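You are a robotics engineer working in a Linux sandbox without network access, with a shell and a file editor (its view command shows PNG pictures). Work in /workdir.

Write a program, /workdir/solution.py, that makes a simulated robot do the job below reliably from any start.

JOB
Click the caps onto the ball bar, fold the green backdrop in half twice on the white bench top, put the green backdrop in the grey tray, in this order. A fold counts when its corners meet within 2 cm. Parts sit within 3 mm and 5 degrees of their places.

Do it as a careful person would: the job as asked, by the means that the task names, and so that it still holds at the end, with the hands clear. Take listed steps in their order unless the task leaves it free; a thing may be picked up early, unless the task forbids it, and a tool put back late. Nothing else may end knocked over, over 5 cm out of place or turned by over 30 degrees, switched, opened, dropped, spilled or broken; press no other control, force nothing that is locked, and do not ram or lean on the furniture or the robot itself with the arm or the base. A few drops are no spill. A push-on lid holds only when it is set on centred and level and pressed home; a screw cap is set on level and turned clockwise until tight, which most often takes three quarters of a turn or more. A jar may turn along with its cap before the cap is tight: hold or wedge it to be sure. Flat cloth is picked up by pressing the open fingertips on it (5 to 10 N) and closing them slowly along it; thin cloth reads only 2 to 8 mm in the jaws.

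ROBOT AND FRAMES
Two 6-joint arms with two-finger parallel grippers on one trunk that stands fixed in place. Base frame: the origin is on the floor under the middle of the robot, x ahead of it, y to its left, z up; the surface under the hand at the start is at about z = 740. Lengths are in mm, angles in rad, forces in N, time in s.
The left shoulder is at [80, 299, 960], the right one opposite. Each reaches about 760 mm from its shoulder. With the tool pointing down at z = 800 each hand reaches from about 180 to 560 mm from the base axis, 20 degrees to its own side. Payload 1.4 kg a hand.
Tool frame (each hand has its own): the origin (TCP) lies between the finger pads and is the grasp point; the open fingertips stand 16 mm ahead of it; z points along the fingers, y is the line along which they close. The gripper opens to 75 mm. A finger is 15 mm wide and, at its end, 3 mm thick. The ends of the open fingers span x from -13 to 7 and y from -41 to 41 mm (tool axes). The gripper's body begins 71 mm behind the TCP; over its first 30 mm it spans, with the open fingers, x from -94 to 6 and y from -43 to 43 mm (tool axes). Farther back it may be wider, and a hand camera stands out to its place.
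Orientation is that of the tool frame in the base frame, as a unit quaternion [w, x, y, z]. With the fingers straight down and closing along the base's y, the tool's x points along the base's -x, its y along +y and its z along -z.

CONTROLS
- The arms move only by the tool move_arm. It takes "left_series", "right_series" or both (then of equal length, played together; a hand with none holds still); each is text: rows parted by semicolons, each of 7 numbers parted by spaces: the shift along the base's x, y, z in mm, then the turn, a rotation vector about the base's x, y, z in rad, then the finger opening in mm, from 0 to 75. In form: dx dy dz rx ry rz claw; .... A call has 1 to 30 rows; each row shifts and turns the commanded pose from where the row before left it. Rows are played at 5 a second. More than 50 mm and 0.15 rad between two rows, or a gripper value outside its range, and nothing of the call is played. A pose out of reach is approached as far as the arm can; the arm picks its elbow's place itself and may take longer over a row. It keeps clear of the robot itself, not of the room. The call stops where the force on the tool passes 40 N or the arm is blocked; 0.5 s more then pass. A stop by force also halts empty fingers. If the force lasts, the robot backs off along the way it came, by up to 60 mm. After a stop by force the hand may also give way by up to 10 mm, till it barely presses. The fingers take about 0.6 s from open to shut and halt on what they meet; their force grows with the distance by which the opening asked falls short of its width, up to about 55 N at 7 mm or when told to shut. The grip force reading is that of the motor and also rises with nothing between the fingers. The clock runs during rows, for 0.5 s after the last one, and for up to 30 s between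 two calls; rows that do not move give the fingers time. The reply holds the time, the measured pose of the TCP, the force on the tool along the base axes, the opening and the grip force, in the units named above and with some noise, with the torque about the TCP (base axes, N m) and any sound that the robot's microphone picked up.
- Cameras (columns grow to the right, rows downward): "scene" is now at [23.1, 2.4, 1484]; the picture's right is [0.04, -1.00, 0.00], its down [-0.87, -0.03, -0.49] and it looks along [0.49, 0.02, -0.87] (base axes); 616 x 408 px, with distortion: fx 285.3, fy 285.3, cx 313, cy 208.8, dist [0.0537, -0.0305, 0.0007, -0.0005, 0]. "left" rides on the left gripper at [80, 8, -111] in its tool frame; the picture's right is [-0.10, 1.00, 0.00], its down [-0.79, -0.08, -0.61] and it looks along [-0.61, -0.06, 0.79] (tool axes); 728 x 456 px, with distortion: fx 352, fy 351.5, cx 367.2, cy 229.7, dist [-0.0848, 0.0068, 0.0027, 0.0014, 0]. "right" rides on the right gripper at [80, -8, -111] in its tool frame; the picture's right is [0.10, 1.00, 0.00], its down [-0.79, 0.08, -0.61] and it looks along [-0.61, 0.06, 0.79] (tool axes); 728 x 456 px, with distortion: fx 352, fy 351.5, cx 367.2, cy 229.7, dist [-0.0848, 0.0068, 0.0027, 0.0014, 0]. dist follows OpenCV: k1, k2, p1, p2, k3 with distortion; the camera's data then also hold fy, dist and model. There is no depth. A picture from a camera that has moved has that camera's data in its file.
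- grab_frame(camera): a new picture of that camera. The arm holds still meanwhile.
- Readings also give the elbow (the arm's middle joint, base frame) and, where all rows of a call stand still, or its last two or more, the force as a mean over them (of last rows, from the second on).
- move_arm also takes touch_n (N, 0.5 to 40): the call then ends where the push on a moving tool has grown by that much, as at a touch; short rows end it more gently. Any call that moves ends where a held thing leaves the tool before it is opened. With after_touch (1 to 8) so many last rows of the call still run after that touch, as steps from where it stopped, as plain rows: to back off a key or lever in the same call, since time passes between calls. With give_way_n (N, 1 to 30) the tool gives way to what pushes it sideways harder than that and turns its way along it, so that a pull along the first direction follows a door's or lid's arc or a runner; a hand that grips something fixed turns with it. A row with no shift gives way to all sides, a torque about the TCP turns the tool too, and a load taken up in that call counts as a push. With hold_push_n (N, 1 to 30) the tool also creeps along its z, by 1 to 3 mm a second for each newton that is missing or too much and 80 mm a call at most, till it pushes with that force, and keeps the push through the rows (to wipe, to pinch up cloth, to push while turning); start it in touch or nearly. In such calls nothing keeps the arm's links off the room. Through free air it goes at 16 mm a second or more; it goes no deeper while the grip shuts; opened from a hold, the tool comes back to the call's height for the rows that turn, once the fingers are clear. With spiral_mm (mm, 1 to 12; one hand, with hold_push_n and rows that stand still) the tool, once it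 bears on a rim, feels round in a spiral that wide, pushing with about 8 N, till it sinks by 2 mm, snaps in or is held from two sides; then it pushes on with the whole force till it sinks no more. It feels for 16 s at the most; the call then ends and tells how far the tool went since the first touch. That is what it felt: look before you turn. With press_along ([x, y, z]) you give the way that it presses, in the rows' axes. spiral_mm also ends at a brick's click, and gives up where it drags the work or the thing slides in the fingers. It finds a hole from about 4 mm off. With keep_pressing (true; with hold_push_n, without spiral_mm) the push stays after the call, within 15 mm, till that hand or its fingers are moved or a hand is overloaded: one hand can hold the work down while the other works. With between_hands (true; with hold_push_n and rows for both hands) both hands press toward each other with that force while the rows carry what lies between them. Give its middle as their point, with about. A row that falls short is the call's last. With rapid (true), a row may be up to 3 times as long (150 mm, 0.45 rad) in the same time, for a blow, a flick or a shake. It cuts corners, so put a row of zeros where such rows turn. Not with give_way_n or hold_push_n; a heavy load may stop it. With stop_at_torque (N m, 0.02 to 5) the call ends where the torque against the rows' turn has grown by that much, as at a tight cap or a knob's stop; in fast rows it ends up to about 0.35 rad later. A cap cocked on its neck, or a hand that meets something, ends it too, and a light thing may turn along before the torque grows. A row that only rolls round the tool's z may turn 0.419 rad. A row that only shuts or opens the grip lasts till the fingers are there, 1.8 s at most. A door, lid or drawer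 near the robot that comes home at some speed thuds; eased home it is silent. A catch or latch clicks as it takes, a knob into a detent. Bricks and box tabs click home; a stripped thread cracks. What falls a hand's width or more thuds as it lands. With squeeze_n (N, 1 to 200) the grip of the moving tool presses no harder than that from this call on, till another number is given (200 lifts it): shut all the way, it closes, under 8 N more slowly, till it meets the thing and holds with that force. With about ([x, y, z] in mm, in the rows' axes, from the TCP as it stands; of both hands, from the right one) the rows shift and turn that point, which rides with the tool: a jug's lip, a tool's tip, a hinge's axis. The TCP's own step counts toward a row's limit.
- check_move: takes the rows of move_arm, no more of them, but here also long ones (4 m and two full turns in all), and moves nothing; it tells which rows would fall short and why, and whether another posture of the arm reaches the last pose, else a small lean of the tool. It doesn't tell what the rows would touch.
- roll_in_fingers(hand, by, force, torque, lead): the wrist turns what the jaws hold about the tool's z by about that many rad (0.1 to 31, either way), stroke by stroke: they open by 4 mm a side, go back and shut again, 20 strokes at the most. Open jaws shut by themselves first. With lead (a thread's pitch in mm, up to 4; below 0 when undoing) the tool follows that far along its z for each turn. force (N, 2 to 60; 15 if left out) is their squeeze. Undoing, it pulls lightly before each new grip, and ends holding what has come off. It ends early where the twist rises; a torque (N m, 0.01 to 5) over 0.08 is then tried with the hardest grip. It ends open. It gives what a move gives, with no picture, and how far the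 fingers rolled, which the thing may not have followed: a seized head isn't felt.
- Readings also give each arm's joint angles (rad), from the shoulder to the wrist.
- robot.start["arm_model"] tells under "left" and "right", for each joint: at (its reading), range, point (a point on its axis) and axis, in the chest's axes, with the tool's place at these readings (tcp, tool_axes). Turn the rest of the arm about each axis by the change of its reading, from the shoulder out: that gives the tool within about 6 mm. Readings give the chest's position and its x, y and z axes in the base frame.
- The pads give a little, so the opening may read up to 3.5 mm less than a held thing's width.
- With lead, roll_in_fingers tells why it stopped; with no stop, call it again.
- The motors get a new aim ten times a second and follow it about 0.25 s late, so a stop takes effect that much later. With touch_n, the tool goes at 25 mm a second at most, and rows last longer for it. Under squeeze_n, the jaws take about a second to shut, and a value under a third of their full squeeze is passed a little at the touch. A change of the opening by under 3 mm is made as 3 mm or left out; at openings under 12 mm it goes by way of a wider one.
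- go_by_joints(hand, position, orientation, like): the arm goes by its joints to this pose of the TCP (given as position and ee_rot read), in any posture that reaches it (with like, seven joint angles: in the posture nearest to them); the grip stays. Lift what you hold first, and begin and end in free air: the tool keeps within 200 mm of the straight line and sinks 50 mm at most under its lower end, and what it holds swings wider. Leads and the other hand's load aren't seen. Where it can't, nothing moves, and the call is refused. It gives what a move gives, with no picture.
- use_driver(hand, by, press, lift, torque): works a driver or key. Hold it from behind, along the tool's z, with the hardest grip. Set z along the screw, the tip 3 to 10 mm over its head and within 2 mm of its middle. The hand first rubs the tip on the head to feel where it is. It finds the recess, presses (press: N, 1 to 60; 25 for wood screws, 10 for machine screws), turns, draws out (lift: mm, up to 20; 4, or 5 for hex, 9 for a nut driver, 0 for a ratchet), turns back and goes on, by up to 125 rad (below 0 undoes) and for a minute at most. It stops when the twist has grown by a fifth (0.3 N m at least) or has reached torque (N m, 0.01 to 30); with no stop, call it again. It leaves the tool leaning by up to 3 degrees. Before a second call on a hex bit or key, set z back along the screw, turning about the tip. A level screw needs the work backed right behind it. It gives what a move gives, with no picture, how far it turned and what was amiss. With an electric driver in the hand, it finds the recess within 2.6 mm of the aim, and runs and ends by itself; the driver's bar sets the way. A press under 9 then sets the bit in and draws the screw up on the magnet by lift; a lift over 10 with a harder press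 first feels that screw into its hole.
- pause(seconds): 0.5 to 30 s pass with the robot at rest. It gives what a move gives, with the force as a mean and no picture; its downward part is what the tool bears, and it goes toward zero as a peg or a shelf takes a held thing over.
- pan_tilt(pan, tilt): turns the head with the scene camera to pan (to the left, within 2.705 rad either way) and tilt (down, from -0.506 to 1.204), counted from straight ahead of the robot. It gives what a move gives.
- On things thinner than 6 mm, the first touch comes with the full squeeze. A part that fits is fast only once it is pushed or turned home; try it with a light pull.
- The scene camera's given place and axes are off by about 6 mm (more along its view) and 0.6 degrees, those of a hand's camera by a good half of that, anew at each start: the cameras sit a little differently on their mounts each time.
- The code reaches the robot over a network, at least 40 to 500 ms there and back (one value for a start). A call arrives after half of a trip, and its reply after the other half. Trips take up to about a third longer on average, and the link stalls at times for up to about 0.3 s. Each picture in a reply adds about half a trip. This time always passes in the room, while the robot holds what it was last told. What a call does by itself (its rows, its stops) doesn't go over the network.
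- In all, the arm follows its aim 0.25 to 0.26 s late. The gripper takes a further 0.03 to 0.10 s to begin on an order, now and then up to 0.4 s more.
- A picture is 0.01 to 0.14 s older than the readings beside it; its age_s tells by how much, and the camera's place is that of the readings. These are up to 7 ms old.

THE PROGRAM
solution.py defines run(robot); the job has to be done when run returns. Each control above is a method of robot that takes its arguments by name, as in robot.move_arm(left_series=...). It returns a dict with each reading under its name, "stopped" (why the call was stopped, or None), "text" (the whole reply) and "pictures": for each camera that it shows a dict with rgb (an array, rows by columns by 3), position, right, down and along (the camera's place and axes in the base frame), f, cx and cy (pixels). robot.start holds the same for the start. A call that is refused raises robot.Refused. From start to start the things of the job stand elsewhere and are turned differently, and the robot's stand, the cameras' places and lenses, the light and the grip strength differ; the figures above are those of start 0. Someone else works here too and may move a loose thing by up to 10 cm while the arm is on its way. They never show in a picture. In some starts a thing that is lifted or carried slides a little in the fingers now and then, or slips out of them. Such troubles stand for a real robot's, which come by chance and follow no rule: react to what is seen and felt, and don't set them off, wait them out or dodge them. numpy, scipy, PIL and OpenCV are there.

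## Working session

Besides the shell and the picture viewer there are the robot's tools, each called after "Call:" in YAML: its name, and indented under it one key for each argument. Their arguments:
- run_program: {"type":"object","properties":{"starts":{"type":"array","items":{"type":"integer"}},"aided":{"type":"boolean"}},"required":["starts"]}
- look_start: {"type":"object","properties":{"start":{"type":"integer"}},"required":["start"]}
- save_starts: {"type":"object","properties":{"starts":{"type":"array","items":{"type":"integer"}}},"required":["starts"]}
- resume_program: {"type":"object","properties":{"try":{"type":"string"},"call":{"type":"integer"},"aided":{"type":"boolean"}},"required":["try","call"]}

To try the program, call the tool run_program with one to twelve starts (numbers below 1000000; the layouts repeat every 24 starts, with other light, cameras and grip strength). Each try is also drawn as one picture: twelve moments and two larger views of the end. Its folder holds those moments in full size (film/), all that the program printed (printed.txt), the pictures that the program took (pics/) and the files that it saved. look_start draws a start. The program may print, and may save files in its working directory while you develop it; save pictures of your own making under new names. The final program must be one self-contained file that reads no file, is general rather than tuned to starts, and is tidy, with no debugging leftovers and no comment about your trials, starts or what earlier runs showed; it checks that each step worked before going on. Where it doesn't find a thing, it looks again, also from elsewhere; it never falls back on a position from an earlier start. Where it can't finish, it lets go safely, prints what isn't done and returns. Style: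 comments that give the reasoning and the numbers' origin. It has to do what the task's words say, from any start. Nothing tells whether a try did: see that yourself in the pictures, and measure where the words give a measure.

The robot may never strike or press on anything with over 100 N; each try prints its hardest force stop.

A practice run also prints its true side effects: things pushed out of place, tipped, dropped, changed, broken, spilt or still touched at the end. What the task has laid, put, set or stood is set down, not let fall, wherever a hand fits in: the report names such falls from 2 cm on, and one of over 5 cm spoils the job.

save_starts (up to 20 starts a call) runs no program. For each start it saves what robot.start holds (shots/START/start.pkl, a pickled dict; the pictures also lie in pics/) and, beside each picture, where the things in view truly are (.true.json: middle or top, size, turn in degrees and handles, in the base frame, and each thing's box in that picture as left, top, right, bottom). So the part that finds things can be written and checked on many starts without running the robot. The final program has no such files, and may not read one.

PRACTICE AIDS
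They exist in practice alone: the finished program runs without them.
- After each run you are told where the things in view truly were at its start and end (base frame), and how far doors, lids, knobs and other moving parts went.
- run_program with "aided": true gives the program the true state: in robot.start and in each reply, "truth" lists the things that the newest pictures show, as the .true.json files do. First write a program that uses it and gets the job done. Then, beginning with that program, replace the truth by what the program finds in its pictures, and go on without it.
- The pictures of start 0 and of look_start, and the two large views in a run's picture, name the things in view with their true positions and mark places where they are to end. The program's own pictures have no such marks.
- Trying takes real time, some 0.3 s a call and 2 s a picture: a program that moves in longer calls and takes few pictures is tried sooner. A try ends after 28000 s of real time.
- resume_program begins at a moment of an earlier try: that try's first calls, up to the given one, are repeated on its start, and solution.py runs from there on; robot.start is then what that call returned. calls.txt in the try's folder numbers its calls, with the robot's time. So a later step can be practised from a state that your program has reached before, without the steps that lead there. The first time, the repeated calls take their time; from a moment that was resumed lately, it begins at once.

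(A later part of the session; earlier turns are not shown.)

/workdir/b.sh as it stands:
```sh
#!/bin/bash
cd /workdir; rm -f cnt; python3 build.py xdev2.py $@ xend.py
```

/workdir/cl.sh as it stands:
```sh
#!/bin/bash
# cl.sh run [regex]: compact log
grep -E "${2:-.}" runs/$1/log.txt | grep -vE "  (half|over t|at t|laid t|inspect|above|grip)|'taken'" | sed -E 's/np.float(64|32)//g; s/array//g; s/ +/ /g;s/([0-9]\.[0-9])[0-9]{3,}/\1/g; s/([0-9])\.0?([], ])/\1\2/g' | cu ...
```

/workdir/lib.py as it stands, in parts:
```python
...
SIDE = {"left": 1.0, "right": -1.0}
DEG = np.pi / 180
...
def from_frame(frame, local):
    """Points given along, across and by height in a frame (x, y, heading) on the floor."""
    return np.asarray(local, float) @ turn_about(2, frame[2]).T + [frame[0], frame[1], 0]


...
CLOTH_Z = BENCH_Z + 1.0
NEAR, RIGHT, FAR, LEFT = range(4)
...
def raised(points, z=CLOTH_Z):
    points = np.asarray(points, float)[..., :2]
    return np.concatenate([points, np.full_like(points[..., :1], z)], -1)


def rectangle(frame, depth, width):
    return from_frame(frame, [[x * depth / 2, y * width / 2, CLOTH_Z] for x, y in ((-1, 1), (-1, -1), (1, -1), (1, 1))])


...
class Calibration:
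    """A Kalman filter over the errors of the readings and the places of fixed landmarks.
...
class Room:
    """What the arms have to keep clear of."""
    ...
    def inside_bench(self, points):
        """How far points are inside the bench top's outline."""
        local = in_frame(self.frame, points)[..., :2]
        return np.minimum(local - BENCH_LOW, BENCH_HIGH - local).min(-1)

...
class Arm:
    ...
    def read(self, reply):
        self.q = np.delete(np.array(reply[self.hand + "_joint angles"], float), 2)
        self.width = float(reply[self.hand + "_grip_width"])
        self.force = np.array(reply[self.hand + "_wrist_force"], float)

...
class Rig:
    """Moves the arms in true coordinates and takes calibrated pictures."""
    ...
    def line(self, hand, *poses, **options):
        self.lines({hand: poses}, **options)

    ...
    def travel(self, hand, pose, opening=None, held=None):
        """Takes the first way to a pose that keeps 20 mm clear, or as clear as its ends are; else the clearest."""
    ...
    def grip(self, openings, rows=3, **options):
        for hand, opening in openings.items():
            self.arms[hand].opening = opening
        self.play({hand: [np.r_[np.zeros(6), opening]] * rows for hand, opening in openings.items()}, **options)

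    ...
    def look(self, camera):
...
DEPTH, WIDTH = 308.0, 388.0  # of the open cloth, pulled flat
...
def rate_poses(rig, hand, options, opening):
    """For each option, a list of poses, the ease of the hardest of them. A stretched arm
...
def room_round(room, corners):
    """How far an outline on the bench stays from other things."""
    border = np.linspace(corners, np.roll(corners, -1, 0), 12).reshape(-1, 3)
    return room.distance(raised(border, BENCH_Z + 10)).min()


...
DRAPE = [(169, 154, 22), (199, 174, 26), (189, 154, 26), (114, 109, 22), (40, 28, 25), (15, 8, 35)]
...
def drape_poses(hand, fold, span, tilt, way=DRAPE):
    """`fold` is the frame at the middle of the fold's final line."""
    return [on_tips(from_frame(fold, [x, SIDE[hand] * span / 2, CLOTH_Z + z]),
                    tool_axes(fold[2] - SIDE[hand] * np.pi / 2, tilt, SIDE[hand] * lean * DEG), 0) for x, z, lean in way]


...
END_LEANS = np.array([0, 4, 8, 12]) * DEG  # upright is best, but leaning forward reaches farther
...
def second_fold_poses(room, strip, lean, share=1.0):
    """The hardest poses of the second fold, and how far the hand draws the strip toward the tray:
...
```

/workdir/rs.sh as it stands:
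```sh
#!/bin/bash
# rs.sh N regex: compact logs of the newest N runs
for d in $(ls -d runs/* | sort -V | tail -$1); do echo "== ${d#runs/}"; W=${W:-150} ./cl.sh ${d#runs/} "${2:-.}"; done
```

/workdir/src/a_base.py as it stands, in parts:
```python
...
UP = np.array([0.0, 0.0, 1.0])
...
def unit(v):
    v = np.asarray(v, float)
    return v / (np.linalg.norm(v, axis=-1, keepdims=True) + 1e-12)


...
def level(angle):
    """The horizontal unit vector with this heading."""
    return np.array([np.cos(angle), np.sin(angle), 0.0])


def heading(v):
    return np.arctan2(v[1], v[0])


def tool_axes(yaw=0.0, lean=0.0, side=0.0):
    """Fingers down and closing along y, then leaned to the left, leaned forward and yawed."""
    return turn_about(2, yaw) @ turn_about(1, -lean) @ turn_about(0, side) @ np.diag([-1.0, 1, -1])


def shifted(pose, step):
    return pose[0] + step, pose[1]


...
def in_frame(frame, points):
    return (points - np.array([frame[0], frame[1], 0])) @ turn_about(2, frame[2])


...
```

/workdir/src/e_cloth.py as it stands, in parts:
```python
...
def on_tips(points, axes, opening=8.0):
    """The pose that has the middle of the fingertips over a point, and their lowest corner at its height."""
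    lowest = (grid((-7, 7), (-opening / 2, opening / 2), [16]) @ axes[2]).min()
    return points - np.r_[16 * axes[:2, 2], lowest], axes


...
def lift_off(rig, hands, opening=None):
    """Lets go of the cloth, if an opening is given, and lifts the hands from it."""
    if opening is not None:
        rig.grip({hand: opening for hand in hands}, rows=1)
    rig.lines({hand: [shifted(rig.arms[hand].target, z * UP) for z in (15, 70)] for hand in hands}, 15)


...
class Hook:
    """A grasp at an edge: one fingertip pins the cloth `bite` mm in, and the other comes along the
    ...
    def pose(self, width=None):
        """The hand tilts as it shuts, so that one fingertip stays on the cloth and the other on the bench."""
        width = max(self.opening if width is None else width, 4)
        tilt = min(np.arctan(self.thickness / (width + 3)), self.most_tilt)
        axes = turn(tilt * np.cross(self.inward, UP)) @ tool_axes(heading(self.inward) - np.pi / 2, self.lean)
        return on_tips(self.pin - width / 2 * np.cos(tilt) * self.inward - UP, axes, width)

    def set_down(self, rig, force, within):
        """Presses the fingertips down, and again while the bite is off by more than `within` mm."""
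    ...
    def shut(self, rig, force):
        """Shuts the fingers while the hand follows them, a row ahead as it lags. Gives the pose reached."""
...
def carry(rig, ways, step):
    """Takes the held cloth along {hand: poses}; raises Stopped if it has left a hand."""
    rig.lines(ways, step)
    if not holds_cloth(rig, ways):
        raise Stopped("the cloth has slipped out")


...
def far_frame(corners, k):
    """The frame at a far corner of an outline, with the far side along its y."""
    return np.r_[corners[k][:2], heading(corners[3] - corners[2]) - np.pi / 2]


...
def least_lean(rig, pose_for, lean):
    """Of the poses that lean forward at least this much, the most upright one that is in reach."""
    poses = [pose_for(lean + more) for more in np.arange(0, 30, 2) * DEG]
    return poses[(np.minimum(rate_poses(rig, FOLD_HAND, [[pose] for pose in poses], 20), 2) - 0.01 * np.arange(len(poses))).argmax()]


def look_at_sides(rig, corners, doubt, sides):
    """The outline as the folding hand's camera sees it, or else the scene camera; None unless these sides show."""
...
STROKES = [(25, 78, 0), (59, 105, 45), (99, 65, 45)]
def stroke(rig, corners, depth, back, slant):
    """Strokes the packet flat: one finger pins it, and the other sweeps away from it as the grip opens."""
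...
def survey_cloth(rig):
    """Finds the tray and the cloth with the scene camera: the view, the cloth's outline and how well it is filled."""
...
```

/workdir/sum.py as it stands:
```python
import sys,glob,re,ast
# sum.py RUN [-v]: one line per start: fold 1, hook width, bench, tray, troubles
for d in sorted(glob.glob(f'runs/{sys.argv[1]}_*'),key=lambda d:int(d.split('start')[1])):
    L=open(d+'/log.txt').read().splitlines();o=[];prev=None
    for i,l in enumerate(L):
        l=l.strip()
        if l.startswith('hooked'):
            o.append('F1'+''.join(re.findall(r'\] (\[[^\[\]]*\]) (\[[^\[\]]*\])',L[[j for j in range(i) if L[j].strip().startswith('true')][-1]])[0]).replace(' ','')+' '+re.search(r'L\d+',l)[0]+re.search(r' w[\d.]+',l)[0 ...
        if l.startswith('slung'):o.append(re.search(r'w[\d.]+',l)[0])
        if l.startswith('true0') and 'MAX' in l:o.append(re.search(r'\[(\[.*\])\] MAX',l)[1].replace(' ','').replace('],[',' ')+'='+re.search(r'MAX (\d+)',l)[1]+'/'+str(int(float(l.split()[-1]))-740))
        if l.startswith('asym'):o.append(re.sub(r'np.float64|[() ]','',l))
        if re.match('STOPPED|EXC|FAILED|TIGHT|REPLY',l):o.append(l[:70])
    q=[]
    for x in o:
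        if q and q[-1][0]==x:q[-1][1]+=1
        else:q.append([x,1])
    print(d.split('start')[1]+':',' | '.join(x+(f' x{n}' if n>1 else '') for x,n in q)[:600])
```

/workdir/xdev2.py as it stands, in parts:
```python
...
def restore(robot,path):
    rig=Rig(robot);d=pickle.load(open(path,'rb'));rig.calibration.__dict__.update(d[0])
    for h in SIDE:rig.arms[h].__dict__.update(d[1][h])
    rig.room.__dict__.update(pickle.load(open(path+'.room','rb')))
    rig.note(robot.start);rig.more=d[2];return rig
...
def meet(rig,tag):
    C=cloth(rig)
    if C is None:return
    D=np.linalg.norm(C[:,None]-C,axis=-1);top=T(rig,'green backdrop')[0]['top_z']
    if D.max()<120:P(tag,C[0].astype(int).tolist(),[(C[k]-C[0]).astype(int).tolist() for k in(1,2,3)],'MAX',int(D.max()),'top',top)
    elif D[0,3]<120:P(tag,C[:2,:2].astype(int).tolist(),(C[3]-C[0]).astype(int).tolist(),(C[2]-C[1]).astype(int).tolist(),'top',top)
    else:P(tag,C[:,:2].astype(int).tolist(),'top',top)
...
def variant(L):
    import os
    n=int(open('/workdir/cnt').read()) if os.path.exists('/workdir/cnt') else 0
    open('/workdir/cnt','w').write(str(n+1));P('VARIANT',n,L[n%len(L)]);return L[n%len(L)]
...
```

View /workdir/v/a.png

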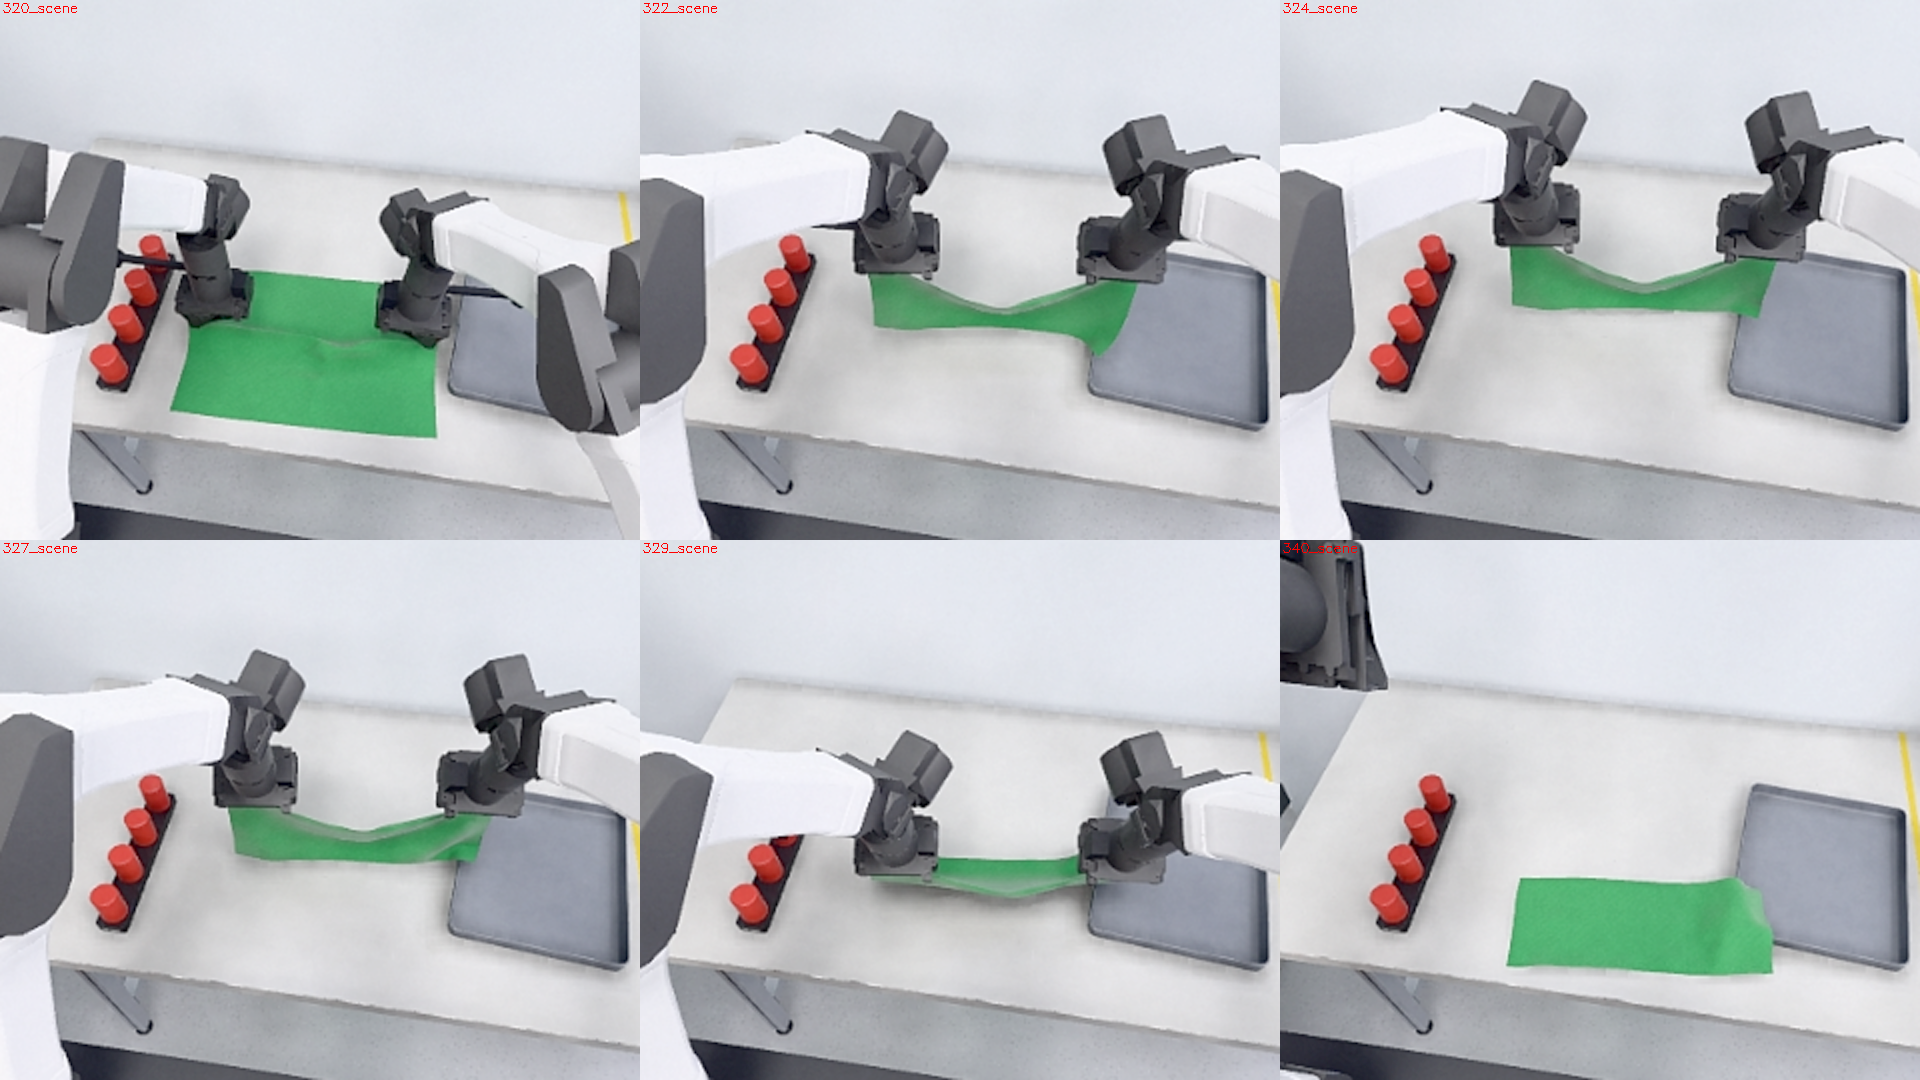

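```bash
cd /workdir && for s in 18 9 19; do echo == $s; grep -E "strip plan|pinch plan|press (left|right)|hover|asym" runs/197_start$s/log.txt | head -12 | cut -c1-170; done; cat src/b_zroom.py
```

```text
== 18
  pinch plan [541.  106.3   5.7] [466.  106.3   2.9] [10.   9.   7.9] [-58.7 -50.3 -42.6] [10.   9.   7.9] [10.   9.   7.9]
  press left [0.4 0.6 1.2] [-0.3 -0.  -0.2] 11.2
  press right [-2.   0.4  2.5] [-0.1 -0.2 -0. ] 10.6
  pinch plan [477.6 109.6   3.2] [477.6 109.6   3.2] [10.   9.   7.9] [-0.2  9.   7.9]
  hover [2, 2] [(2, np.float64(0.38321581444869396)), (2, np.float64(0.5661836738679517))] [True, True] [[-2, -1], [-2, 2], [-3, 2], [-4, 3]]
  press left [-2.  -0.6 -0.6] [-0.2  0.4 -0.2] 15.4
  press right [-3.9  0.   0.9] [-0.2  0.3 -0. ] 15.5
  asym [(np.float64(4.3), np.float64(2.4), np.float64(-0.6), [0, 2, 3]), (np.float64(4.4), np.float64(1.5), np.float64(-0.5), [0, 1, 2])]
  strip plan [342.   20.3   8. ] [ 9.2 10.   7.9 -5.7] 300
  press right [-3.4 -1.8  5.3] [-0.3  0.5  0.1] 20.6
  press right [-1.4 -2.2  4.8] [-0.2 -0.   0.2] 20.7
  press right [-5.3 -2.8 -2.8] [-0.6  0.3  0.2] 9.8
== 9
  pinch plan [520.8  84.9   9.3] [483.3  73.6   9.3] [10.   9.   7.9] [-24.3 -17.7 -12. ] [10.   9.   7.9] [10.   9.   7.9]
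  press left [-2.6  0.5  3.1] [0.  0.1 0.1] 10.5
  press right [ 0.7 -0.2  2.9] [ 0.1 -0.2 -0.1] 10.9
  pinch plan [489.8  81.   10. ] [489.8  81.   10. ] [10.   9.   7.9] [3.5 9.  7.9]
  hover [2, 2] [(2, np.float64(0.785811818063923)), (2, np.float64(0.6754088728065848))] [True, True] [[-4, 0], [-4, 2], [-4, 3], [-6, 4]]
  press left [-2.8  0.7  1.4] [-0.2  0.5  0.1] 15.0
  press right [-0.4  2.6  0. ] [0.  0.1 0.1] 16.1
  asym [(np.float64(6.6), np.float64(4.6), np.float64(-0.5), [0, 2, 3]), (np.float64(-4.8), np.float64(-6.7), np.float64(3.5), [0, 1])]
  strip plan [366.   65.5   0. ] [10. 10. 10. 10.] 300
  press right [-1.1  1.2  0.4] [-0.2  0.1  0. ] 17.1
  press right [-2.3  3.1 -0.9] [-0.2 -0.   0.2] 10.2
  press right [-3.   1.  -1.5] [-0.5  0.4 -0.1] 8.6
== 19
  pinch plan [482.9  23.3  14.4] [482.9  23.3  14.4] [10.   9.   7.9] [10.   9.   7.9]
  hover [2, 2] [(2, np.float64(0.9192286510877408)), (2, np.float64(1.4099154270694174))] [True, True] [[-4, 0], [-3, -1], [-3, 0], [-5, 4]]
  press left [-5.2  0.5  2.9] [ 0.6  0.3 -0.2] 16.8
  press right [-1.8 -0.6  0.7] [ 0.   0.4 -0.3] 15.3
  asym [(np.float64(14.0), np.float64(7.0), np.float64(8.5), [0, 2, 3]), (np.float64(5.9), np.float64(5.3), np.float64(0.6), [0, 1, 2])]
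  strip plan [342.   23.3   0. ] [10. 10. 10. 10.] 300
  press right [-1.  -1.   1.4] [-0.3  0.2 -0. ] 17.9
  press right [-2.  -1.3  1.7] [-0.3  0.3  0.2] 18.2
  press right [1.3 0.4 1.9] [ 0.1 -0.4  0. ] 18.6
  press right [-2.7 -2.5  1. ] [-0.4  0.4 -0.2] 19.6
  press right [-3.5 -1.8  1.2] [-0.2  0.7 -0.2] 18.5
  press right [-2.7 -0.6 -1.5] [-0.5  0.1  0.3] 10.9


# --------------------------------------------------------------------------------------
# Clearances
# --------------------------------------------------------------------------------------

ARM_BALLS = 15  # how many of body_balls belong to the arm's links


def hand_balls(hand, opening):
    """Rows (x, y, z, radius), in tool axes, of points and balls that outline a gripper."""
    balls = [[x, s * (opening / 2 + depth), z, 0] for s in (1, -1) for z, back, thickness in FINGER_SECTIONS
             for x in np.linspace(7, back, int((7 - back) / 16) + 2) for depth in ({thickness, 1} if z < 0 else {thickness})]
    balls += [[x, y, z, 0] for x in (6, -27, -60, -94) for y in (-45, -22, 0, 22, 45) for z in (-64, -100)]
    s = SIDE[hand]
    balls += [[87, 9 * s, -120, 18], [55, 5 * s, -121, 7], [25, 3 * s, -121, 7]]  # the camera on its stalk
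    return np.array(balls + [[-44, 0, -125, 32], [-44, 0, -166, 38]], float)


def body_balls(hand, pose, opening):
    """Centres and radii of the gripper's balls, then the arm's, for one pose or many."""
    position, axes = pose
    local = hand_balls(hand, opening)
    q = inverse(hand, position, axes)[0][..., None, :]
    # In the arm's upright plane, a point is the complex number (outward + i * upward).
    upper = 1j * np.exp(-1j * q[..., 1])
    fore = upper * np.exp(-1j * q[..., 2])
    elbow = 20 + UPPER_ARM * upper
    plane = np.concatenate([20 + UPPER_ARM * upper * np.linspace(0.2, 0.8, 5), elbow + fore * [25j, 40 + 45j],
                            elbow + fore * (np.linspace(40, FOREARM[0], 7) + 1j * FOREARM[2]),
                            elbow + fore * (FOREARM[0] + 1j * FOREARM[2] + 40 * np.exp(-1j * q[..., 3]))], -1)
    azimuth = -SIDE[hand] * q[..., 0]
    links = arm_root(hand) + np.stack([plane.real * np.cos(azimuth), plane.real * np.sin(azimuth), plane.imag], -1)
    centres = position[..., None, :] + local[:, :3] @ np.swapaxes(axes, -1, -2)
    return np.concatenate([centres, links], -2), np.r_[local[:, 3], [45] * 5, 68, 68, [42] * 7, 38]


def gap_between(first, second):
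    """The least distance between two sets of balls."""
    apart = np.linalg.norm(first[0][..., :, None, :] - second[0][..., None, :, :], axis=-1)
    return (apart - first[1][:, None] - second[1]).min((-1, -2))


def box_distance(points, low, high):
    out = np.maximum(np.asarray(low) - points, points - np.asarray(high))
    return np.minimum(out.max(-1), 0) + np.linalg.norm(np.maximum(out, 0), axis=-1)


def cylinder_distance(points, centre, axis, radius, length):
    along = (points - centre) @ axis
    across = np.sqrt(np.maximum(((points - centre) ** 2).sum(-1) - along ** 2, 0)) - radius
    along = np.abs(along) - length / 2
    return np.minimum(np.maximum(across, along), 0) + np.hypot(np.maximum(across, 0), np.maximum(along, 0))


# The room as measured in pictures, in the bar's frame (along it, across it, height).
BENCH_LOW, BENCH_HIGH = np.array([-180.0, -780]), np.array([410.0, 225])  # the part used for the job
RACK_CORNER = (-280.0, 190.0)
# The robot's own platform, widened by the 10 mm that its motion planner keeps off it.
PLATFORM_LOW, PLATFORM_HIGH = (-500, -455, 784), (175, 455, 903)


class Room:
    """What the arms have to keep clear of."""

    def __init__(self, calibration):
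        self.calibration = calibration
        self.frame = None  # the bar's pose as first found; the furniture is placed by it
        self.caps = []  # the loose ones, as (centre, axis toward the open end)
        self.capped = set()
        self.tray = None  # (x, y, heading)

    def inside_bench(self, points):
        """How far points are inside the bench top's outline."""
        local = in_frame(self.frame, points)[..., :2]
        return np.minimum(local - BENCH_LOW, BENCH_HIGH - local).min(-1)

    def seat(self, ball):
        return from_frame(self.calibration.bar, [BALL_SPOTS[ball], 0, SEATED_Z])

    def distance(self, points, cap=None, ball=None):
        """From each point to the nearest thing on or behind the bench, but for one cap or ball."""
        local, slab = in_frame(self.frame, points), np.array([BAR_LENGTH / 2, BAR_WIDTH / 2, BAR_TOP])
        found = [BENCH_HIGH[0] - local[..., 0],  # the wall behind the bench
                 box_distance(in_frame(self.calibration.bar, points), -slab, slab)]
        found += [cylinder_distance(points, self.seat(k), UP, CAP_RADIUS, CAP_LENGTH) if k in self.capped else
                  cylinder_distance(points, self.seat(k) - 5 * UP, UP, COLLAR_RADIUS, CAP_LENGTH)
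                  for k in range(4) if k != ball]
        found += [cylinder_distance(points, *other, CAP_RADIUS, CAP_LENGTH) for other in self.caps if other is not cap]
        if self.tray is not None:
            local = in_frame(self.tray, points)
            found.append(np.maximum(box_distance(local, (*-TRAY_HALF, 0), (*TRAY_HALF, TRAY_RIM)),
                                    -box_distance(local, (*(4 - TRAY_HALF), 0), (*(TRAY_HALF - 4), 2000))))
        return np.min(found, 0)

    def clearance(self, hand, pose, opening, **spared):
        """How far the arm is from touching anything. The fingertips may go down to the bench.

        The farther a part is behind the fingertips, the less surely it is placed, so it is
        counted up to 6 mm larger.
        """
        centres, radii = body_balls(hand, pose, opening)
        radii = radii + 6 * np.clip(np.r_[(-hand_balls(hand, opening)[:, 2] - 10) / 60, np.ones(ARM_BALLS)], 0, 1)
        tips = np.r_[hand_balls(hand, opening)[:, 2] > 0, np.zeros(ARM_BALLS, bool)]
        height = centres[..., 2] - BENCH_Z
        gap = np.minimum(self.distance(centres, **spared), np.where(tips & (height > 1.5), height + 10, height)) - radii
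        gripper = centres[..., :-ARM_BALLS, :]
        own = np.minimum(box_distance(gripper, PLATFORM_LOW, PLATFORM_HIGH),
                         cylinder_distance(gripper, arm_root(hand), UP, 66, 220)) - radii[:-ARM_BALLS]
        # The elbow may have to pass the rack closely. Its outline includes a margin, so a mm counts as four.
        rack = box_distance(in_frame(self.frame, centres), (-2000, RACK_CORNER[1], 0), (RACK_CORNER[0], 2000, 2000)) - radii
        return np.minimum(np.minimum(gap, 4 * rack).min(-1), own.min(-1))

    def ease(self, hand, pose, opening, **spared):
        """For many poses, the least of: clearance, reach left over, and joint travel left (100 to a rad)."""
        q, spare = self.calibration.motor_angles(hand, pose)
        rating = np.minimum(spare, 100 * np.minimum(q - JOINT_LOW, JOINT_HIGH - q).min(-1))
        some = rating > 0
        rating[some] = np.minimum(rating[some], self.clearance(hand, (pose[0][some], pose[1][some]), opening, **spared))
        return rating
```

```bash
cd /workdir && cat > t47.py <<'E'
import pickle,sys,numpy as np
exec(open('lib.py').read());np.set_printoptions(precision=1,suppress=True,linewidth=190)
P=print
class R:pass
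def load(path):
    rig=Rig.__new__(Rig);rig.calibration=Calibration();d=pickle.load(open(path,'rb'));rig.calibration.__dict__.update(d[0]);rig.room=Room(rig.calibration);rig.room.__dict__.update(pickle.load(open(path+'.room','rb')));return rig
if __name__=='__main__':
    rig=load('runs/197_start18/state1.pkl');room=rig.room
    print(room.frame,room.tray,room.caps,room.capped)
    for x in (315,330,345,360):
      for y in (80,100,120):
        for a in (-8,0):
            fold=np.array([x,y,a*DEG]);strip=rectangle([*from_frame(fold,[DEPTH/4,0,0])[:2],fold[2]],DEPTH/2,WIDTH)
            print(x,y,a,round(room_round(room,strip)),round(room.inside_bench(strip).min()),[rate_poses(rig,h,[[p] for p in drape_poses(h,fold,358,6*DEG,DRAPE[1::4])],0) for h in SIDE],[rate_poses(rig,'right',[[p] for p in second_fold_poses(room,strip,l)[0]],20) for l in END_LEANS[::3]])
E
python3 t47.py
```

```text
[480.5 389.6   0. ] [ 555.  -233.2   -0.1] [] {0, 1, 2, 3}
315 80 -8 -1 -13 [array([ 10. , -14.9]), array([ 10., -13.])] [array([10. , 10. , -1.5]), array([10., 10., 10.])]
315 80 0 3 14 [array([ 10. , -21.1]), array([10. ,  6.9])] [array([  3.3,   8.2, -12.5]), array([ 8.9, 10. , 10. ])]
315 100 -8 2 -13 [array([ 10., -17.]), array([ 10., -13.])] [array([ 10. ,  10. , -15.5]), array([10., 10., 10.])]
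315 100 0 2 14 [array([ 10. , -24.2]), array([10. ,  6.9])] [array([  3.9,  -2.9, -26.8]), array([10. , 10. ,  7.7])]
315 120 -8 4 -13 [array([ 10., -18.]), array([ 10., -13.])] [array([ 10. ,   5.5, -28. ]), array([10. , 10. ,  0.5])]
315 120 0 22 14 [array([ 10. , -26.2]), array([10. ,  6.9])] [array([ 10. ,  -8.8, -34.3]), array([10. , 10. , -0.2])]
330 80 -8 0 2 [array([10. , -9.1]), array([10. ,  1.8])] [array([  7.2,  10. , -12.3]), array([10., 10., 10.])]
330 80 0 4 29 [array([ 10. , -15.7]), array([10., 10.])] [array([  1.7,  -2.8, -23.2]), array([ 1.8, 10. , 10. ])]
330 100 -8 3 2 [array([ 10., -11.]), array([10. ,  1.8])] [array([  9.4,   4.7, -26.1]), array([10. , 10. ,  4.3])]
330 100 0 2 29 [array([ 10. , -18.5]), array([10., 10.])] [array([  4. , -18.4, -37.2]), array([ 3.9, 10. , -1.9])]
330 120 -8 5 2 [array([ 10., -12.]), array([10. ,  1.8])] [array([ 10. ,  -4.1, -37.2]), array([10. , 10. , -7.7])]
330 120 0 22 29 [array([ 10. , -20.3]), array([10., 10.])] [array([ 10. , -18.6, -43.5]), array([10. , 10. , -8.6])]
345 80 -8 2 17 [array([10. , -3.2]), array([10., 10.])] [array([  1.7,   4.2, -23.3]), array([ 4.1, 10. ,  8.9])]
345 80 0 5 44 [array([ 10. , -10.1]), array([10., 10.])] [array([  0.5, -18.2, -34. ]), array([ 0.5, 10. ,  3. ])]
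345 100 -8 4 17 [array([10., -5.]), array([10., 10.])] [array([  3.3,  -6.3, -36.8]), array([ 7.4, 10. , -5.7])]
345 100 0 2 44 [array([ 10. , -12.7]), array([10., 10.])] [array([  4.2, -24.6, -47.8]), array([  4.3,  10. , -11.7])]
345 120 -8 6 17 [array([10. , -5.9]), array([10., 10.])] [array([  9.3, -18.8, -46.6]), array([ 10. ,  10. , -16.3])]
345 120 0 22 44 [array([ 10. , -14.4]), array([10., 10.])] [array([ 10. , -28.8, -53. ]), array([ 10. ,   9.3, -17.3])]
360 80 -8 3 32 [array([10. ,  2.8]), array([10., 10.])] [array([ -2. ,  -7.1, -34.5]), array([-1.8, 10. , -1.5])]
360 80 0 4 59 [array([10. , -4.4]), array([10., 10.])] [array([  4.9, -25.4, -45. ]), array([ 5.7, 10. , -7.3])]
360 100 -8 5 32 [array([10. ,  1.1]), array([10., 10.])] [array([ -0.1, -18.3, -47.7]), array([  0. ,  10. , -15.8])]
360 100 0 2 59 [array([10. , -6.8]), array([10., 10.])] [array([  4.4, -35.8, -58.5]), array([  3.8,   3.3, -21.7])]
360 120 -8 8 32 [array([10. ,  0.3]), array([10., 10.])] [array([ 10. , -24. , -56.3]), array([ 10. ,   9.5, -25.1])]
360 120 0 22 59 [array([10. , -8.4]), array([ 4.6, 10. ])] [array([ 10. , -39.1, -62.7]), array([ 10. ,  -0.3, -26.2])]
```

```bash
cd /workdir && sed -i "s/if re.match('STOPPED|EXC|FAILED|TIGHT|REPLY',l):/if re.match('STOPPED|EXC|FAILED|TIGHT|REPLY',l) and 'snap' not in l:/" sum.py && python3 sum.py 195 | cut -c1-260; python3 sum.py 197 | sed 's/asym[^|]*|//' | cut -c1-260; cat x80.py; nproc; cat rc.sh
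```

```text
0: F1[-1,-3,2][1,2,2] L0 w3.1 | [-5,2,10 -4,13,5 -1,-3,2]=16/23 | w8.5 | [-2,-8,10 -4,3,6 0,-6,2]=12/30
2: F1[1,-5,2][-10,0,2] L8 w4.0 | [4,-11,8 0,5,6 2,-6,2]=16/27 | w4.0 | [6,-22,8 1,-6,6 3,-14,2]=24/32 x18 | EXC Failure('the backdrop would not keep its shape') ['run:fold_and_st
5: F1[0,-4,2][1,1,2] L0 w2.8 | [-4,-8,7 -5,3,6 0,-3,2]=11/21 | w7.0 | [-3,-1,8 -4,4,5 1,-4,2]=9/28 x18 | EXC Failure('the backdrop would not keep its shape') ['run:fold_and_st
6: F1[0,-3,2][1,3,1] L0 w3.5 | [6,-1,10 4,11,7 0,-3,2]=15/23 | w10.0 | [3,2,9 1,12,5 -1,-4,2]=16/34
7: F1[-1,-2,2][1,3,1] L0 w5.3 | [-3,-3,8 -4,5,6 0,-2,2]=9/19 | w8.0 | [0,-10,8 -2,1,5 0,-4,2]=12/30
9: F1[1,-5,2][-13,-2,3] L0 w3.7 | REPLY 226.9 ['stopped in row 20 (right hand): the arm was blocked; the | STOPPED stopped in row 20 (right hand): the arm was blocked; the comma | REPLY 233.4 ['stopped in row 20 (right hand): the arm was blocked; the | STOPPED
10: F1[-1,-3,2][1,3,1] L0 w3.2 | [-1,-1,8 -2,11,5 -1,-4,2]=15/25 | w8.5 | [0,-12,9 0,1,5 -1,-5,2]=15/30
11: F1[1,-4,2][-12,-2,2] L0 w3.2 | [-3,-5,9 -9,9,6 1,-6,2]=18/24 | w8.7 | [-4,-11,9 -9,2,7 1,-6,3]=14/32
2:  F1[0,-2,2][0,2,1] L12 w3.0 | [6,-11,8 3,1,6 0,-2,2]=14/23 | w6.3 | [5,-5,8 3,4,5 0,-3,2]=10/31
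9:  F1[26,-6,1][14,-2,5] L0 w3.0 | [25,-11,23 29,2,1 25,-11,0]=35/24 | w8.5 | [32,-9,22 29,4,2 30,-11,0]=39/31
12:  F1[-1,-2,2][2,2,1] L0 w3.4 | [-1,-6,8 2,8,7 -2,-5,2]=14/28 | w3.4 | [-3,-8,9 1,10,6 -2,-5,2]=18/32 | w8.7 | [0,-24,11 -2,3,5 -2,-8,2]=27/51
14:  F1[-1,-3,2][0,3,2] L4 w3.2 | [-1,-11,12 -2,9,5 -1,-5,2]=21/29 | w7.8 | [2,-26,14 -2,-2,6 1,-17,2]=29/38
16:  F1[-2,-1,2][1,2,1] L0 w3.1 | [1,-13,9 4,7,5 -2,-4,2]=20/30 | w8.2 | [8,-28,10 -2,-3,5 3,-11,2]=30/33
17:  F1[0,-3,2][-1,2,2] L4 w3.4 | [4,-3,9 3,12,6 0,-4,2]=16/27 | w9.9 | [2,-10,9 2,10,8 -1,-4,2]=20/32
18:  F1[25,-1,1][1,0,2] L4 w2.9 | [-9,-13,25 -2,7,7 25,-1,1]=43/26 | w7.9 | [-7,-30,23 5,-11,7 23,-4,1]=45/35
19:  F1[27,-12,0][-2,-9,1] L0 w7.9 | F1[27,-14,0][-3,-8,0] L0 w3.1 | [31,-20,7 28,6,0 25,-18,0]=37/31 | w7.4 | [44,-16,7 28,9,3 31,-8,0]=47/37
RES={4:'155_start4/state3.pkl',1:'155_start1/state2.pkl',8:'155_start8/state2.pkl'}
def run(robot):
    S,bite,t,cap,F,inset=variant(VAR)
    rig=restore(robot,'/workdir/runs/'+RES[S]);room=rig.room;h='right'
    view,corners,fill=survey_cloth(rig);meet(rig,'start')
    def mk(c,lean):return Hook(c[3]+inset*unit(c[0]-c[3]),level(frame_of(c)[2]-np.pi/2),lean,bite,12,t,cap*DEG)
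    class H(Hook):
        def pose(self,width=None):
            width=max(self.opening if width is None else width,4);tilt=min(np.arctan(self.thickness/(width+3)),self.most_tilt)
            axes=turn(tilt*np.cross(self.inward,UP))@tool_axes(heading(self.inward)+np.pi/2,self.lean)
            return on_tips(self.pin-width/2*np.cos(tilt)*self.inward-UP,axes,width)
    def mk(c,lean):return H(c[3]+inset*unit(c[0]-c[3]),level(frame_of(c)[2]-np.pi/2),lean,bite,12,t,cap*DEG)
    leans=np.arange(0,42,3)*DEG;r=rate_poses(rig,h,[[mk(corners,l).pose(),mk(corners,l).pose(0)] for l in leans],50);lean=leans[(r-leans).argmax()];P(lean/DEG,r)
    rig.travel(h,shifted(mk(corners,lean+5*DEG).pose(),80*UP),bite+12);corners=look_at_sides(rig,corners,20,{LEFT});yaw=frame_of(corners)[2]
    hook=mk(corners,lean);hook.set_down(rig,F,3);rig.look(h);meet(rig,'pressed')
    pose=hook.shut(rig,F);rig.look(h);meet(rig,f'shut {rig.arms[h].width}')
    x,y,_=in_frame(room.tray,hook.pin);lane=x/2
    for k,(along,z,xx,s) in enumerate([(y-3,25,x,0),(y-100,150,x,0),(y-150,200,x,0),(0,200,lane,0),(-125,195,lane,0),(-115,165,lane,0),(-50,110,lane,-10),(25,40,lane,-15),(60,14,lane,-15)]):
        p=from_frame(room.tray,[xx,along,741+z])
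        po=least_lean(rig,lambda a:on_tips(p,tool_axes(room.tray[2],a,s*DEG)),lean if k<2 else 10*DEG)
        rig.line(h,po,step=12)
        if k in(0,4,6,8):rig.look(h);meet(rig,f'up {rig.arms[h].width} {np.arcsin(po[1][0,2])/DEG:.0f}')
    rig.grip({h:24},rows=1);left=level(room.tray[2]+np.pi/2)
    rig.line(h,*(shifted(po,z*UP+y*left) for y,z in ((8,10),(24,25),(10,80))),step=8);rig.look(h);meet(rig,'end')
2
#!/bin/bash
# resume call numbers for each survey of a run
python3 - <<F
import re
calls=[l.split() for l in open('/workdir/runs/$1/calls.txt')]
for i,l in enumerate(l for l in open('/workdir/runs/$1/log.txt') if l.startswith('survey') and 'set(' not in l and '{' not in l):
    t=float(l.split()[1]);c=[c for c in calls if float(c[1])>=t-.06 and c[3]=='grab_frame'];print('state',i,l.split()[1:3],'call',c[0][0])
F
```

```bash
cd /workdir
for s in 12 14 16 17 2; do echo $s; ./rc.sh 197_start$s | tr '\n' ' '; echo; done; cat x83.py | head -20; cat gc.py
```

```text
12
state 0 ['531.8', '0'] call 251 state 1 ['688.5', '1'] call 329 state 2 ['744.6', '2'] call 359 state 3 ['767.8', '2'] call 371 state 4 ['791.5', '2'] call 383 state 5 ['814.8', '2'] call 395 state 6 ['847.7', '2'] call 415 state 7 ['885.3', '2'] call 433 
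14
state 0 ['399.6', '0'] call 234 state 1 ['486.0', '0'] call 288 state 2 ['537.4', '1'] call 321 state 3 ['578.2', '2'] call 349 state 4 ['597.2', '2'] call 360 state 5 ['617.1', '2'] call 372 state 6 ['637.2', '2'] call 384 state 7 ['671.0', '2'] call 403 
16
state 0 ['263.7', '0'] call 155 state 1 ['381.4', '1'] call 227 state 2 ['416.2', '2'] call 249 state 3 ['436.2', '2'] call 260 state 4 ['457.6', '2'] call 272 state 5 ['479.0', '2'] call 284 state 6 ['514.8', '2'] call 303 
17
state 0 ['461.4', '0'] call 223 state 1 ['588.4', '1'] call 298 state 2 ['629.9', '2'] call 323 state 3 ['650.0', '2'] call 333 state 4 ['672.4', '2'] call 345 state 5 ['694.9', '2'] call 357 state 6 ['735.6', '2'] call 376 
2
state 0 ['471.1', '0'] call 243 state 1 ['598.2', '1'] call 317 state 2 ['644.5', '2'] call 345 state 3 ['667.2', '2'] call 357 state 4 ['690.0', '2'] call 369 state 5 ['712.5', '2'] call 381 state 6 ['751.4', '2'] call 400 
PK={4:'188_start4',1:'189_start1',8:'190_start8',3:'184_start3'}
STOW=[(170,115,1),(100,135,1),(40,135,1),(-10,100,1),(-55,40,1),(-85,12,.33)]
_carry=carry
def carry(rig,ways,step):
    if not globals().get('TRACE') or len(ways['right'])<3:return _carry(rig,ways,step)
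    for p in ways['right']:
        _carry(rig,{'right':[p]},step);rig.look('right');meet(rig,f"   at {(in_frame(rig.room.tray,p[0])-[0,0,757]).round()} w{rig.arms['right'].width}")
def run(robot):
    S,kw=variant(VAR);globals().update(kw)
    rig=restore(robot,f'/workdir/runs/{PK[S]}/packet.pkl')
    view,corners,fill=survey_cloth(rig)
    stow(rig,corners)
    view,corners,fill=survey_cloth(rig);meet(rig,'  TRAY')
import cv2,glob,sys,numpy as np
# gc.py N K: last K scene crops of the newest N runs (or run prefix)
a=sys.argv[1];K=int(sys.argv[2]);ims=[]
ds=sorted(glob.glob('runs/*'),key=lambda d:(int(d[5:].split('_')[0]),int(d.split('start')[1])))
ds=[d for d in ds if d[5:].startswith(a+'_')] if len(a)>2 else ds[-int(a):]
for d in ds:
    fs=sorted(glob.glob(d+'/pics/*scene.png'),key=lambda f:int(f.split('/')[-1].split('_')[0]));row=[]
    for f in ([fs[0]]*K+fs)[-K:]:
        im=cv2.imread(f);b,g,r=cv2.split(im.astype(int));m=(g-np.maximum(r,b)>30).astype(np.uint8)
        n,l,st,c=cv2.connectedComponentsWithStats(m);k=1+st[1:,4].argmax();x,y=c[k].astype(int)
        row.append(cv2.resize(cv2.getRectSubPix(im,(80,64),(int(x),int(y))),None,fx=2.5,fy=2.5,interpolation=cv2.INTER_CUBIC))
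    col=np.vstack(row);cv2.putText(col,d.split('start')[1],(2,14),0,.5,(0,0,255),1);ims.append(col)
rows=[ims[i:i+7] for i in range(0,len(ims),7)]
cv2.imwrite('v/a.png',np.vstack([np.hstack(r+[ims[0]*0]*(len(rows[0])-len(r))) for r in rows]))
```

```bash
cd /workdir && python3 - <<'E'
s=open('src/e_cloth.py').read()
s=s.replace("tool_axes(heading(self.inward) - np.pi / 2, self.lean)","tool_axes(heading(self.inward) % np.pi - np.pi / 2, self.lean)")
open('src/e_cloth.py','w').write(s)
E
cat > x86.py <<'E'
OB,OT,OF,OI=50,4.7,14,72
WAY=[(0,205,0),(-120,200,0),(-112,170,0),(-50,112,-10),(20,42,-15),(50,14,-15)]
TRAYSTROKES=STROKES
def open_hook(c,lean):return Hook(c[3]+OI*unit(c[0]-c[3]),level(far_frame(c,3)[2]-np.pi/2),lean,OB,12,OT,12*DEG)
def stow2(rig,corners):
    room,h=rig.room,'right'
    leans=np.arange(0,42,3)*DEG;r=rate_poses(rig,h,[[open_hook(corners,l).pose(),open_hook(corners,l).pose(0)] for l in leans],OB+12);lean=leans[(r-leans).argmax()]
    rig.travel(h,shifted(open_hook(corners,lean+5*DEG).pose(),80*UP),OB+12);corners=look_at_sides(rig,corners,20,{LEFT,FAR})
    hook=open_hook(corners,lean);hook.set_down(rig,OF,2)
    pose=hook.shut(rig,OF);rig.look(h);meet(rig,f' shut L{lean/DEG:.0f} w{rig.arms[h].width}')
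    x,y,_=in_frame(room.tray,hook.pin);lane=x/2
    way=[least_lean(rig,lambda a:on_tips(from_frame(room.tray,[xx,along,CLOTH_Z+z]),tool_axes(room.tray[2],a,s*DEG)),max(lean,5*DEG))
         for xx,along,z,s in [(x,y-3,25,0),(x,y-100,150,0),(x,y-150,205,0)]+[(lane,*w) for w in WAY]]
    for a,b,tag in((0,5,'hang'),(5,9,'down')):
        carry(rig,{h:way[a:b]},12);rig.look(h);meet(rig,f' {tag} {[round(np.arcsin(p[1][0,2])/DEG) for p in way[a:b]]}')
    rig.grip({h:24},rows=1);left=level(room.tray[2]+np.pi/2)
    rig.line(h,*(shifted(way[-1],z*UP+y*left) for y,z in ((8,10),(24,25))),step=8);lift_off(rig,[h])
def run(robot):
    path,kw=variant(VAR);globals().update(kw)
    rig=restore(robot,'/workdir/runs/'+path)
    view,corners,fill=survey_cloth(rig);meet(rig,'BENCH')
    stow2(rig,corners)
    for s in TRAYSTROKES:
        view,corners,fill=survey_cloth(rig);meet(rig,' tray');corners=raised(corners,CLOTH_Z+4)
        stroke(rig,corners,*s)
    view,corners,fill=survey_cloth(rig);meet(rig,'TRAY');P(in_frame(rig.room.tray,corners).round())
E
cat > xv.py <<'E'
VAR=[('197_start16/state5.pkl',{}),('197_start14/state6.pkl',{}),('197_start12/state5.pkl',{})]
E
./b.sh x86.py xv.py; grep -n "def raised" -A4 src/a_base.py
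```

```text
(no output)
```

Call:
resume_program:
  try: "197_start16"
  call: 284
  aided: true

```text
start 16: the program ran to its end; ended at 589 s after 60 calls; force stops 0; side effects: none; picture: runs/199_start16/film.png
truly, at the start (base frame, mm): sphere cap middle [461.0, 491.0, 759.0], turned -159.0 degrees; sphere cap middle [387.0, 483.0, 759.0], turned 9.0 degrees; sphere cap middle [443.0, 409.0, 759.0], turned 5.0 degrees; sphere cap middle [593.0, 415.0, 759.0], turned 107.0 degrees; green backdrop middle [504.0, 84.0, 741.0], its own corners [[342.0, 265.0, 741.0], [361.0, -114.0, 741.0], [668.0, -97.0, 741.0], [646.0, 281.0, 742.0]], 99% lying open; white bench top top [598.0, -245.0, 740.0], turned -90.0 degrees; tray top [548.0, -310.0, 744.0], turned -82.0 degrees; ball bar middle [483.0, 340.0, 771.0], turned -90.0 degrees
truly, at the end (base frame, mm): sphere cap middle [448.0, 341.0, 783.0], turned 105.0 degrees; sphere cap middle [518.0, 340.0, 783.0], turned -120.0 degrees; sphere cap middle [588.0, 340.0, 783.0], turned -146.0 degrees; sphere cap middle [378.0, 341.0, 783.0], turned 109.0 degrees; green backdrop middle [527.0, -356.0, 750.0], its own corners [[602.0, -273.0, 745.0], [607.0, -277.0, 754.0], [605.0, -264.0, 749.0], [604.0, -277.0, 746.0]], 24% lying open; white bench top top [598.0, -245.0, 740.0], turned -90.0 degrees; tray top [548.0, -310.0, 744.0], turned -82.0 degrees; ball bar middle [483.0, 341.0, 771.0], turned -90.0 degrees; hexagon post middle [451.0, -496.0, 776.0], turned -90.0 degrees; grey tray middle [548.0, -310.0, 752.0], turned -82.0 degrees; hexagon post middle [509.0, -496.0, 776.0], turned -90.0 degrees
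```

Call:
resume_program:
  try: "197_start14"
  call: 384
  aided: true

```text
start 14: the program ran to its end; ended at 734 s after 54 calls; force stops 0; side effects: none; picture: runs/200_start14/film.png
truly, at the start (base frame, mm): sphere cap middle [348.0, 418.0, 759.0], turned 40.0 degrees; sphere cap middle [507.0, 416.0, 759.0], turned -142.0 degrees; sphere cap middle [647.0, 445.0, 759.0], turned -14.0 degrees; sphere cap middle [434.0, 502.0, 759.0], turned 154.0 degrees; green backdrop middle [552.0, 63.0, 741.0], its own corners [[372.0, 226.0, 741.0], [430.0, -149.0, 741.0], [734.0, -100.0, 741.0], [673.0, 273.0, 742.0]], 99% lying open; white bench top top [598.0, -245.0, 740.0], turned -90.0 degrees; tray top [507.0, -312.0, 744.0], turned -95.0 degrees; ball bar middle [483.0, 340.0, 771.0], turned -90.0 degrees; grey tray middle [507.0, -312.0, 752.0], turned -95.0 degrees
truly, at the end (base frame, mm): sphere cap middle [448.0, 340.0, 783.0], turned 101.0 degrees; sphere cap middle [518.0, 340.0, 783.0], turned 112.0 degrees; sphere cap middle [378.0, 340.0, 783.0], turned 75.0 degrees; sphere cap middle [588.0, 340.0, 783.0], turned -99.0 degrees; green backdrop middle [477.0, -340.0, 749.0], its own corners [[534.0, -246.0, 748.0], [562.0, -269.0, 752.0], [555.0, -249.0, 745.0], [557.0, -259.0, 745.0]], 25% lying open; white bench top top [598.0, -245.0, 740.0], turned -90.0 degrees; tray top [507.0, -312.0, 744.0], turned -95.0 degrees; ball bar middle [483.0, 340.0, 771.0], turned -90.0 degrees; grey tray middle [507.0, -312.0, 752.0], turned -95.0 degrees; hexagon post middle [451.0, -496.0, 776.0], turned -90.0 degrees; hexagon post middle [509.0, -496.0, 776.0], turned -90.0 degrees
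```

```bash
cd /workdir; ./rs.sh 2 'shut|hang|down|BENCH|TRAY| tray \[|EXC|REPLY'; python3 gc.py 2 5
```

```text
== 199_start16
BENCH [541, 69, 741] [[1, -13, 9], [4, 7, 5], [-2, -4, 2]] MAX 20 top 770.0
 shut L36 w8.1 [522, 73, 741] [[11, -18, 24], [3, -1, 30], [3, -4, 7]] MAX 31 top 771.0
 hang [36, 36, 36, 36, 36] [578, -391, 922] [[35, -34, 30], [17, -9, 36], [8, -2, 8]] MAX 57 top 963.0
 down [36, 37, 37, 37] [574, -234, 745] [[14, -9, 26], [4, 2, 28], [3, -3, 1]] MAX 30 top 779.0
 tray [580, -233, 745] [[10, -5, 15], [2, 10, 3], [2, -3, 1]] MAX 20 top 771.0
 tray [586, -250, 745] [[7, -4, 9], [4, 10, 4], [2, -3, 1]] MAX 15 top 771.0
 tray [598, -263, 745] [[6, -4, 9], [4, 10, 4], [2, -3, 2]] MAX 15 top 781.0
TRAY [602, -273, 745] [[5, -4, 9], [3, 9, 4], [2, -4, 1]] MAX 14 top 784.0
== 200_start14
BENCH [537, 77, 741] [[-1, -11, 12], [-2, 9, 5], [-1, -5, 2]] MAX 21 top 769.0
 shut L30 w3.8 [506, 83, 743] [[11, -14, 24], [-11, -1, 20], [3, -7, 9]] MAX 29 top 769.0
 hang [30, 30, 30, 30, 30] [494, -385, 954] [[25, -46, 4], [-5, -10, 7], [-2, -8, -29]] MAX 57 top 963.0
 down [30, 29, 28, 28] [511, -227, 761] [[19, -19, 14], [-7, -1, 11], [1, -10, -13]] MAX 33 top 782.0
 tray [507, -221, 756] [[32, -17, 1], [15, 3, -11], [21, -7, -11]] MAX 36 top 771.0
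 tray [512, -227, 748] [[32, -22, 4], [23, -2, -3], [25, -12, -3]] MAX 39 top 770.0
 tray [526, -239, 748] [[29, -22, 4], [21, -2, -3], [23, -12, -3]] MAX 36 top 770.0
TRAY [534, -246, 748] [[28, -23, 4], [21, -3, -3], [23, -13, -3]] MAX 36 top 770.0
```

```bash
cd /workdir && for d in runs/195_* runs/197_* runs/198_* runs/199_* runs/200_*; do echo $d $(stat -c %y $d/pics/$(ls -tr $d/pics | head -1) | cut -c12-19) $(stat -c %w $d/log.txt | cut -c12-19) $(stat -c %y $d/log.txt | cut -c12-19) $(tail -1 $d/calls.txt | cut -c1-20); done
```

```text
runs/195_start0 00:00:00 10:04:35 10:16:50 174 306.4 s grab_fra
runs/195_start10 00:00:00 10:05:10 10:17:29 166 291.7 s grab_fra
runs/195_start11 00:00:00 10:05:20 10:17:47 191 320.7 s grab_fra
runs/195_start2 00:00:00 10:04:18 10:21:25 309 532.2 s grab_fra
runs/195_start5 00:00:00 10:08:56 10:22:28 306 469.4 s grab_fra
runs/195_start6 00:00:00 10:04:31 10:17:27 171 321.7 s grab_fra
runs/195_start7 00:00:00 10:05:19 10:18:16 170 365.1 s grab_fra
runs/195_start9 00:00:00 10:08:49 10:17:29 193 358.4 s go_by_jo
runs/197_start12 00:00:00 10:39:09 11:08:49 433 885.6 s grab_fra
runs/197_start14 00:00:00 10:37:22 11:03:40 403 671.1 s grab_fra
runs/197_start16 00:00:00 10:37:17 10:57:27 303 514.9 s grab_fra
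runs/197_start17 00:00:00 10:37:12 11:05:26 376 735.8 s grab_fra
runs/197_start18 00:00:00 10:37:22 11:02:35 371 620.3 s grab_fra
runs/197_start19 00:00:00 10:37:15 11:06:16 474 828.9 s grab_fra
runs/197_start2 00:00:00 10:39:01 11:04:31 400 751.7 s grab_fra
runs/197_start9 00:00:00 10:37:11 11:01:58 369 643.3 s grab_fra
runs/198_start18 00:00:00 11:22:26 11:25:06 301 491.1 s grab_fra
runs/199_start16 00:00:00 11:41:44 11:46:12 344 588.5 s grab_fra
runs/200_start14 00:00:00 11:57:43 12:00:44 438 733.5 s grab_fra
```

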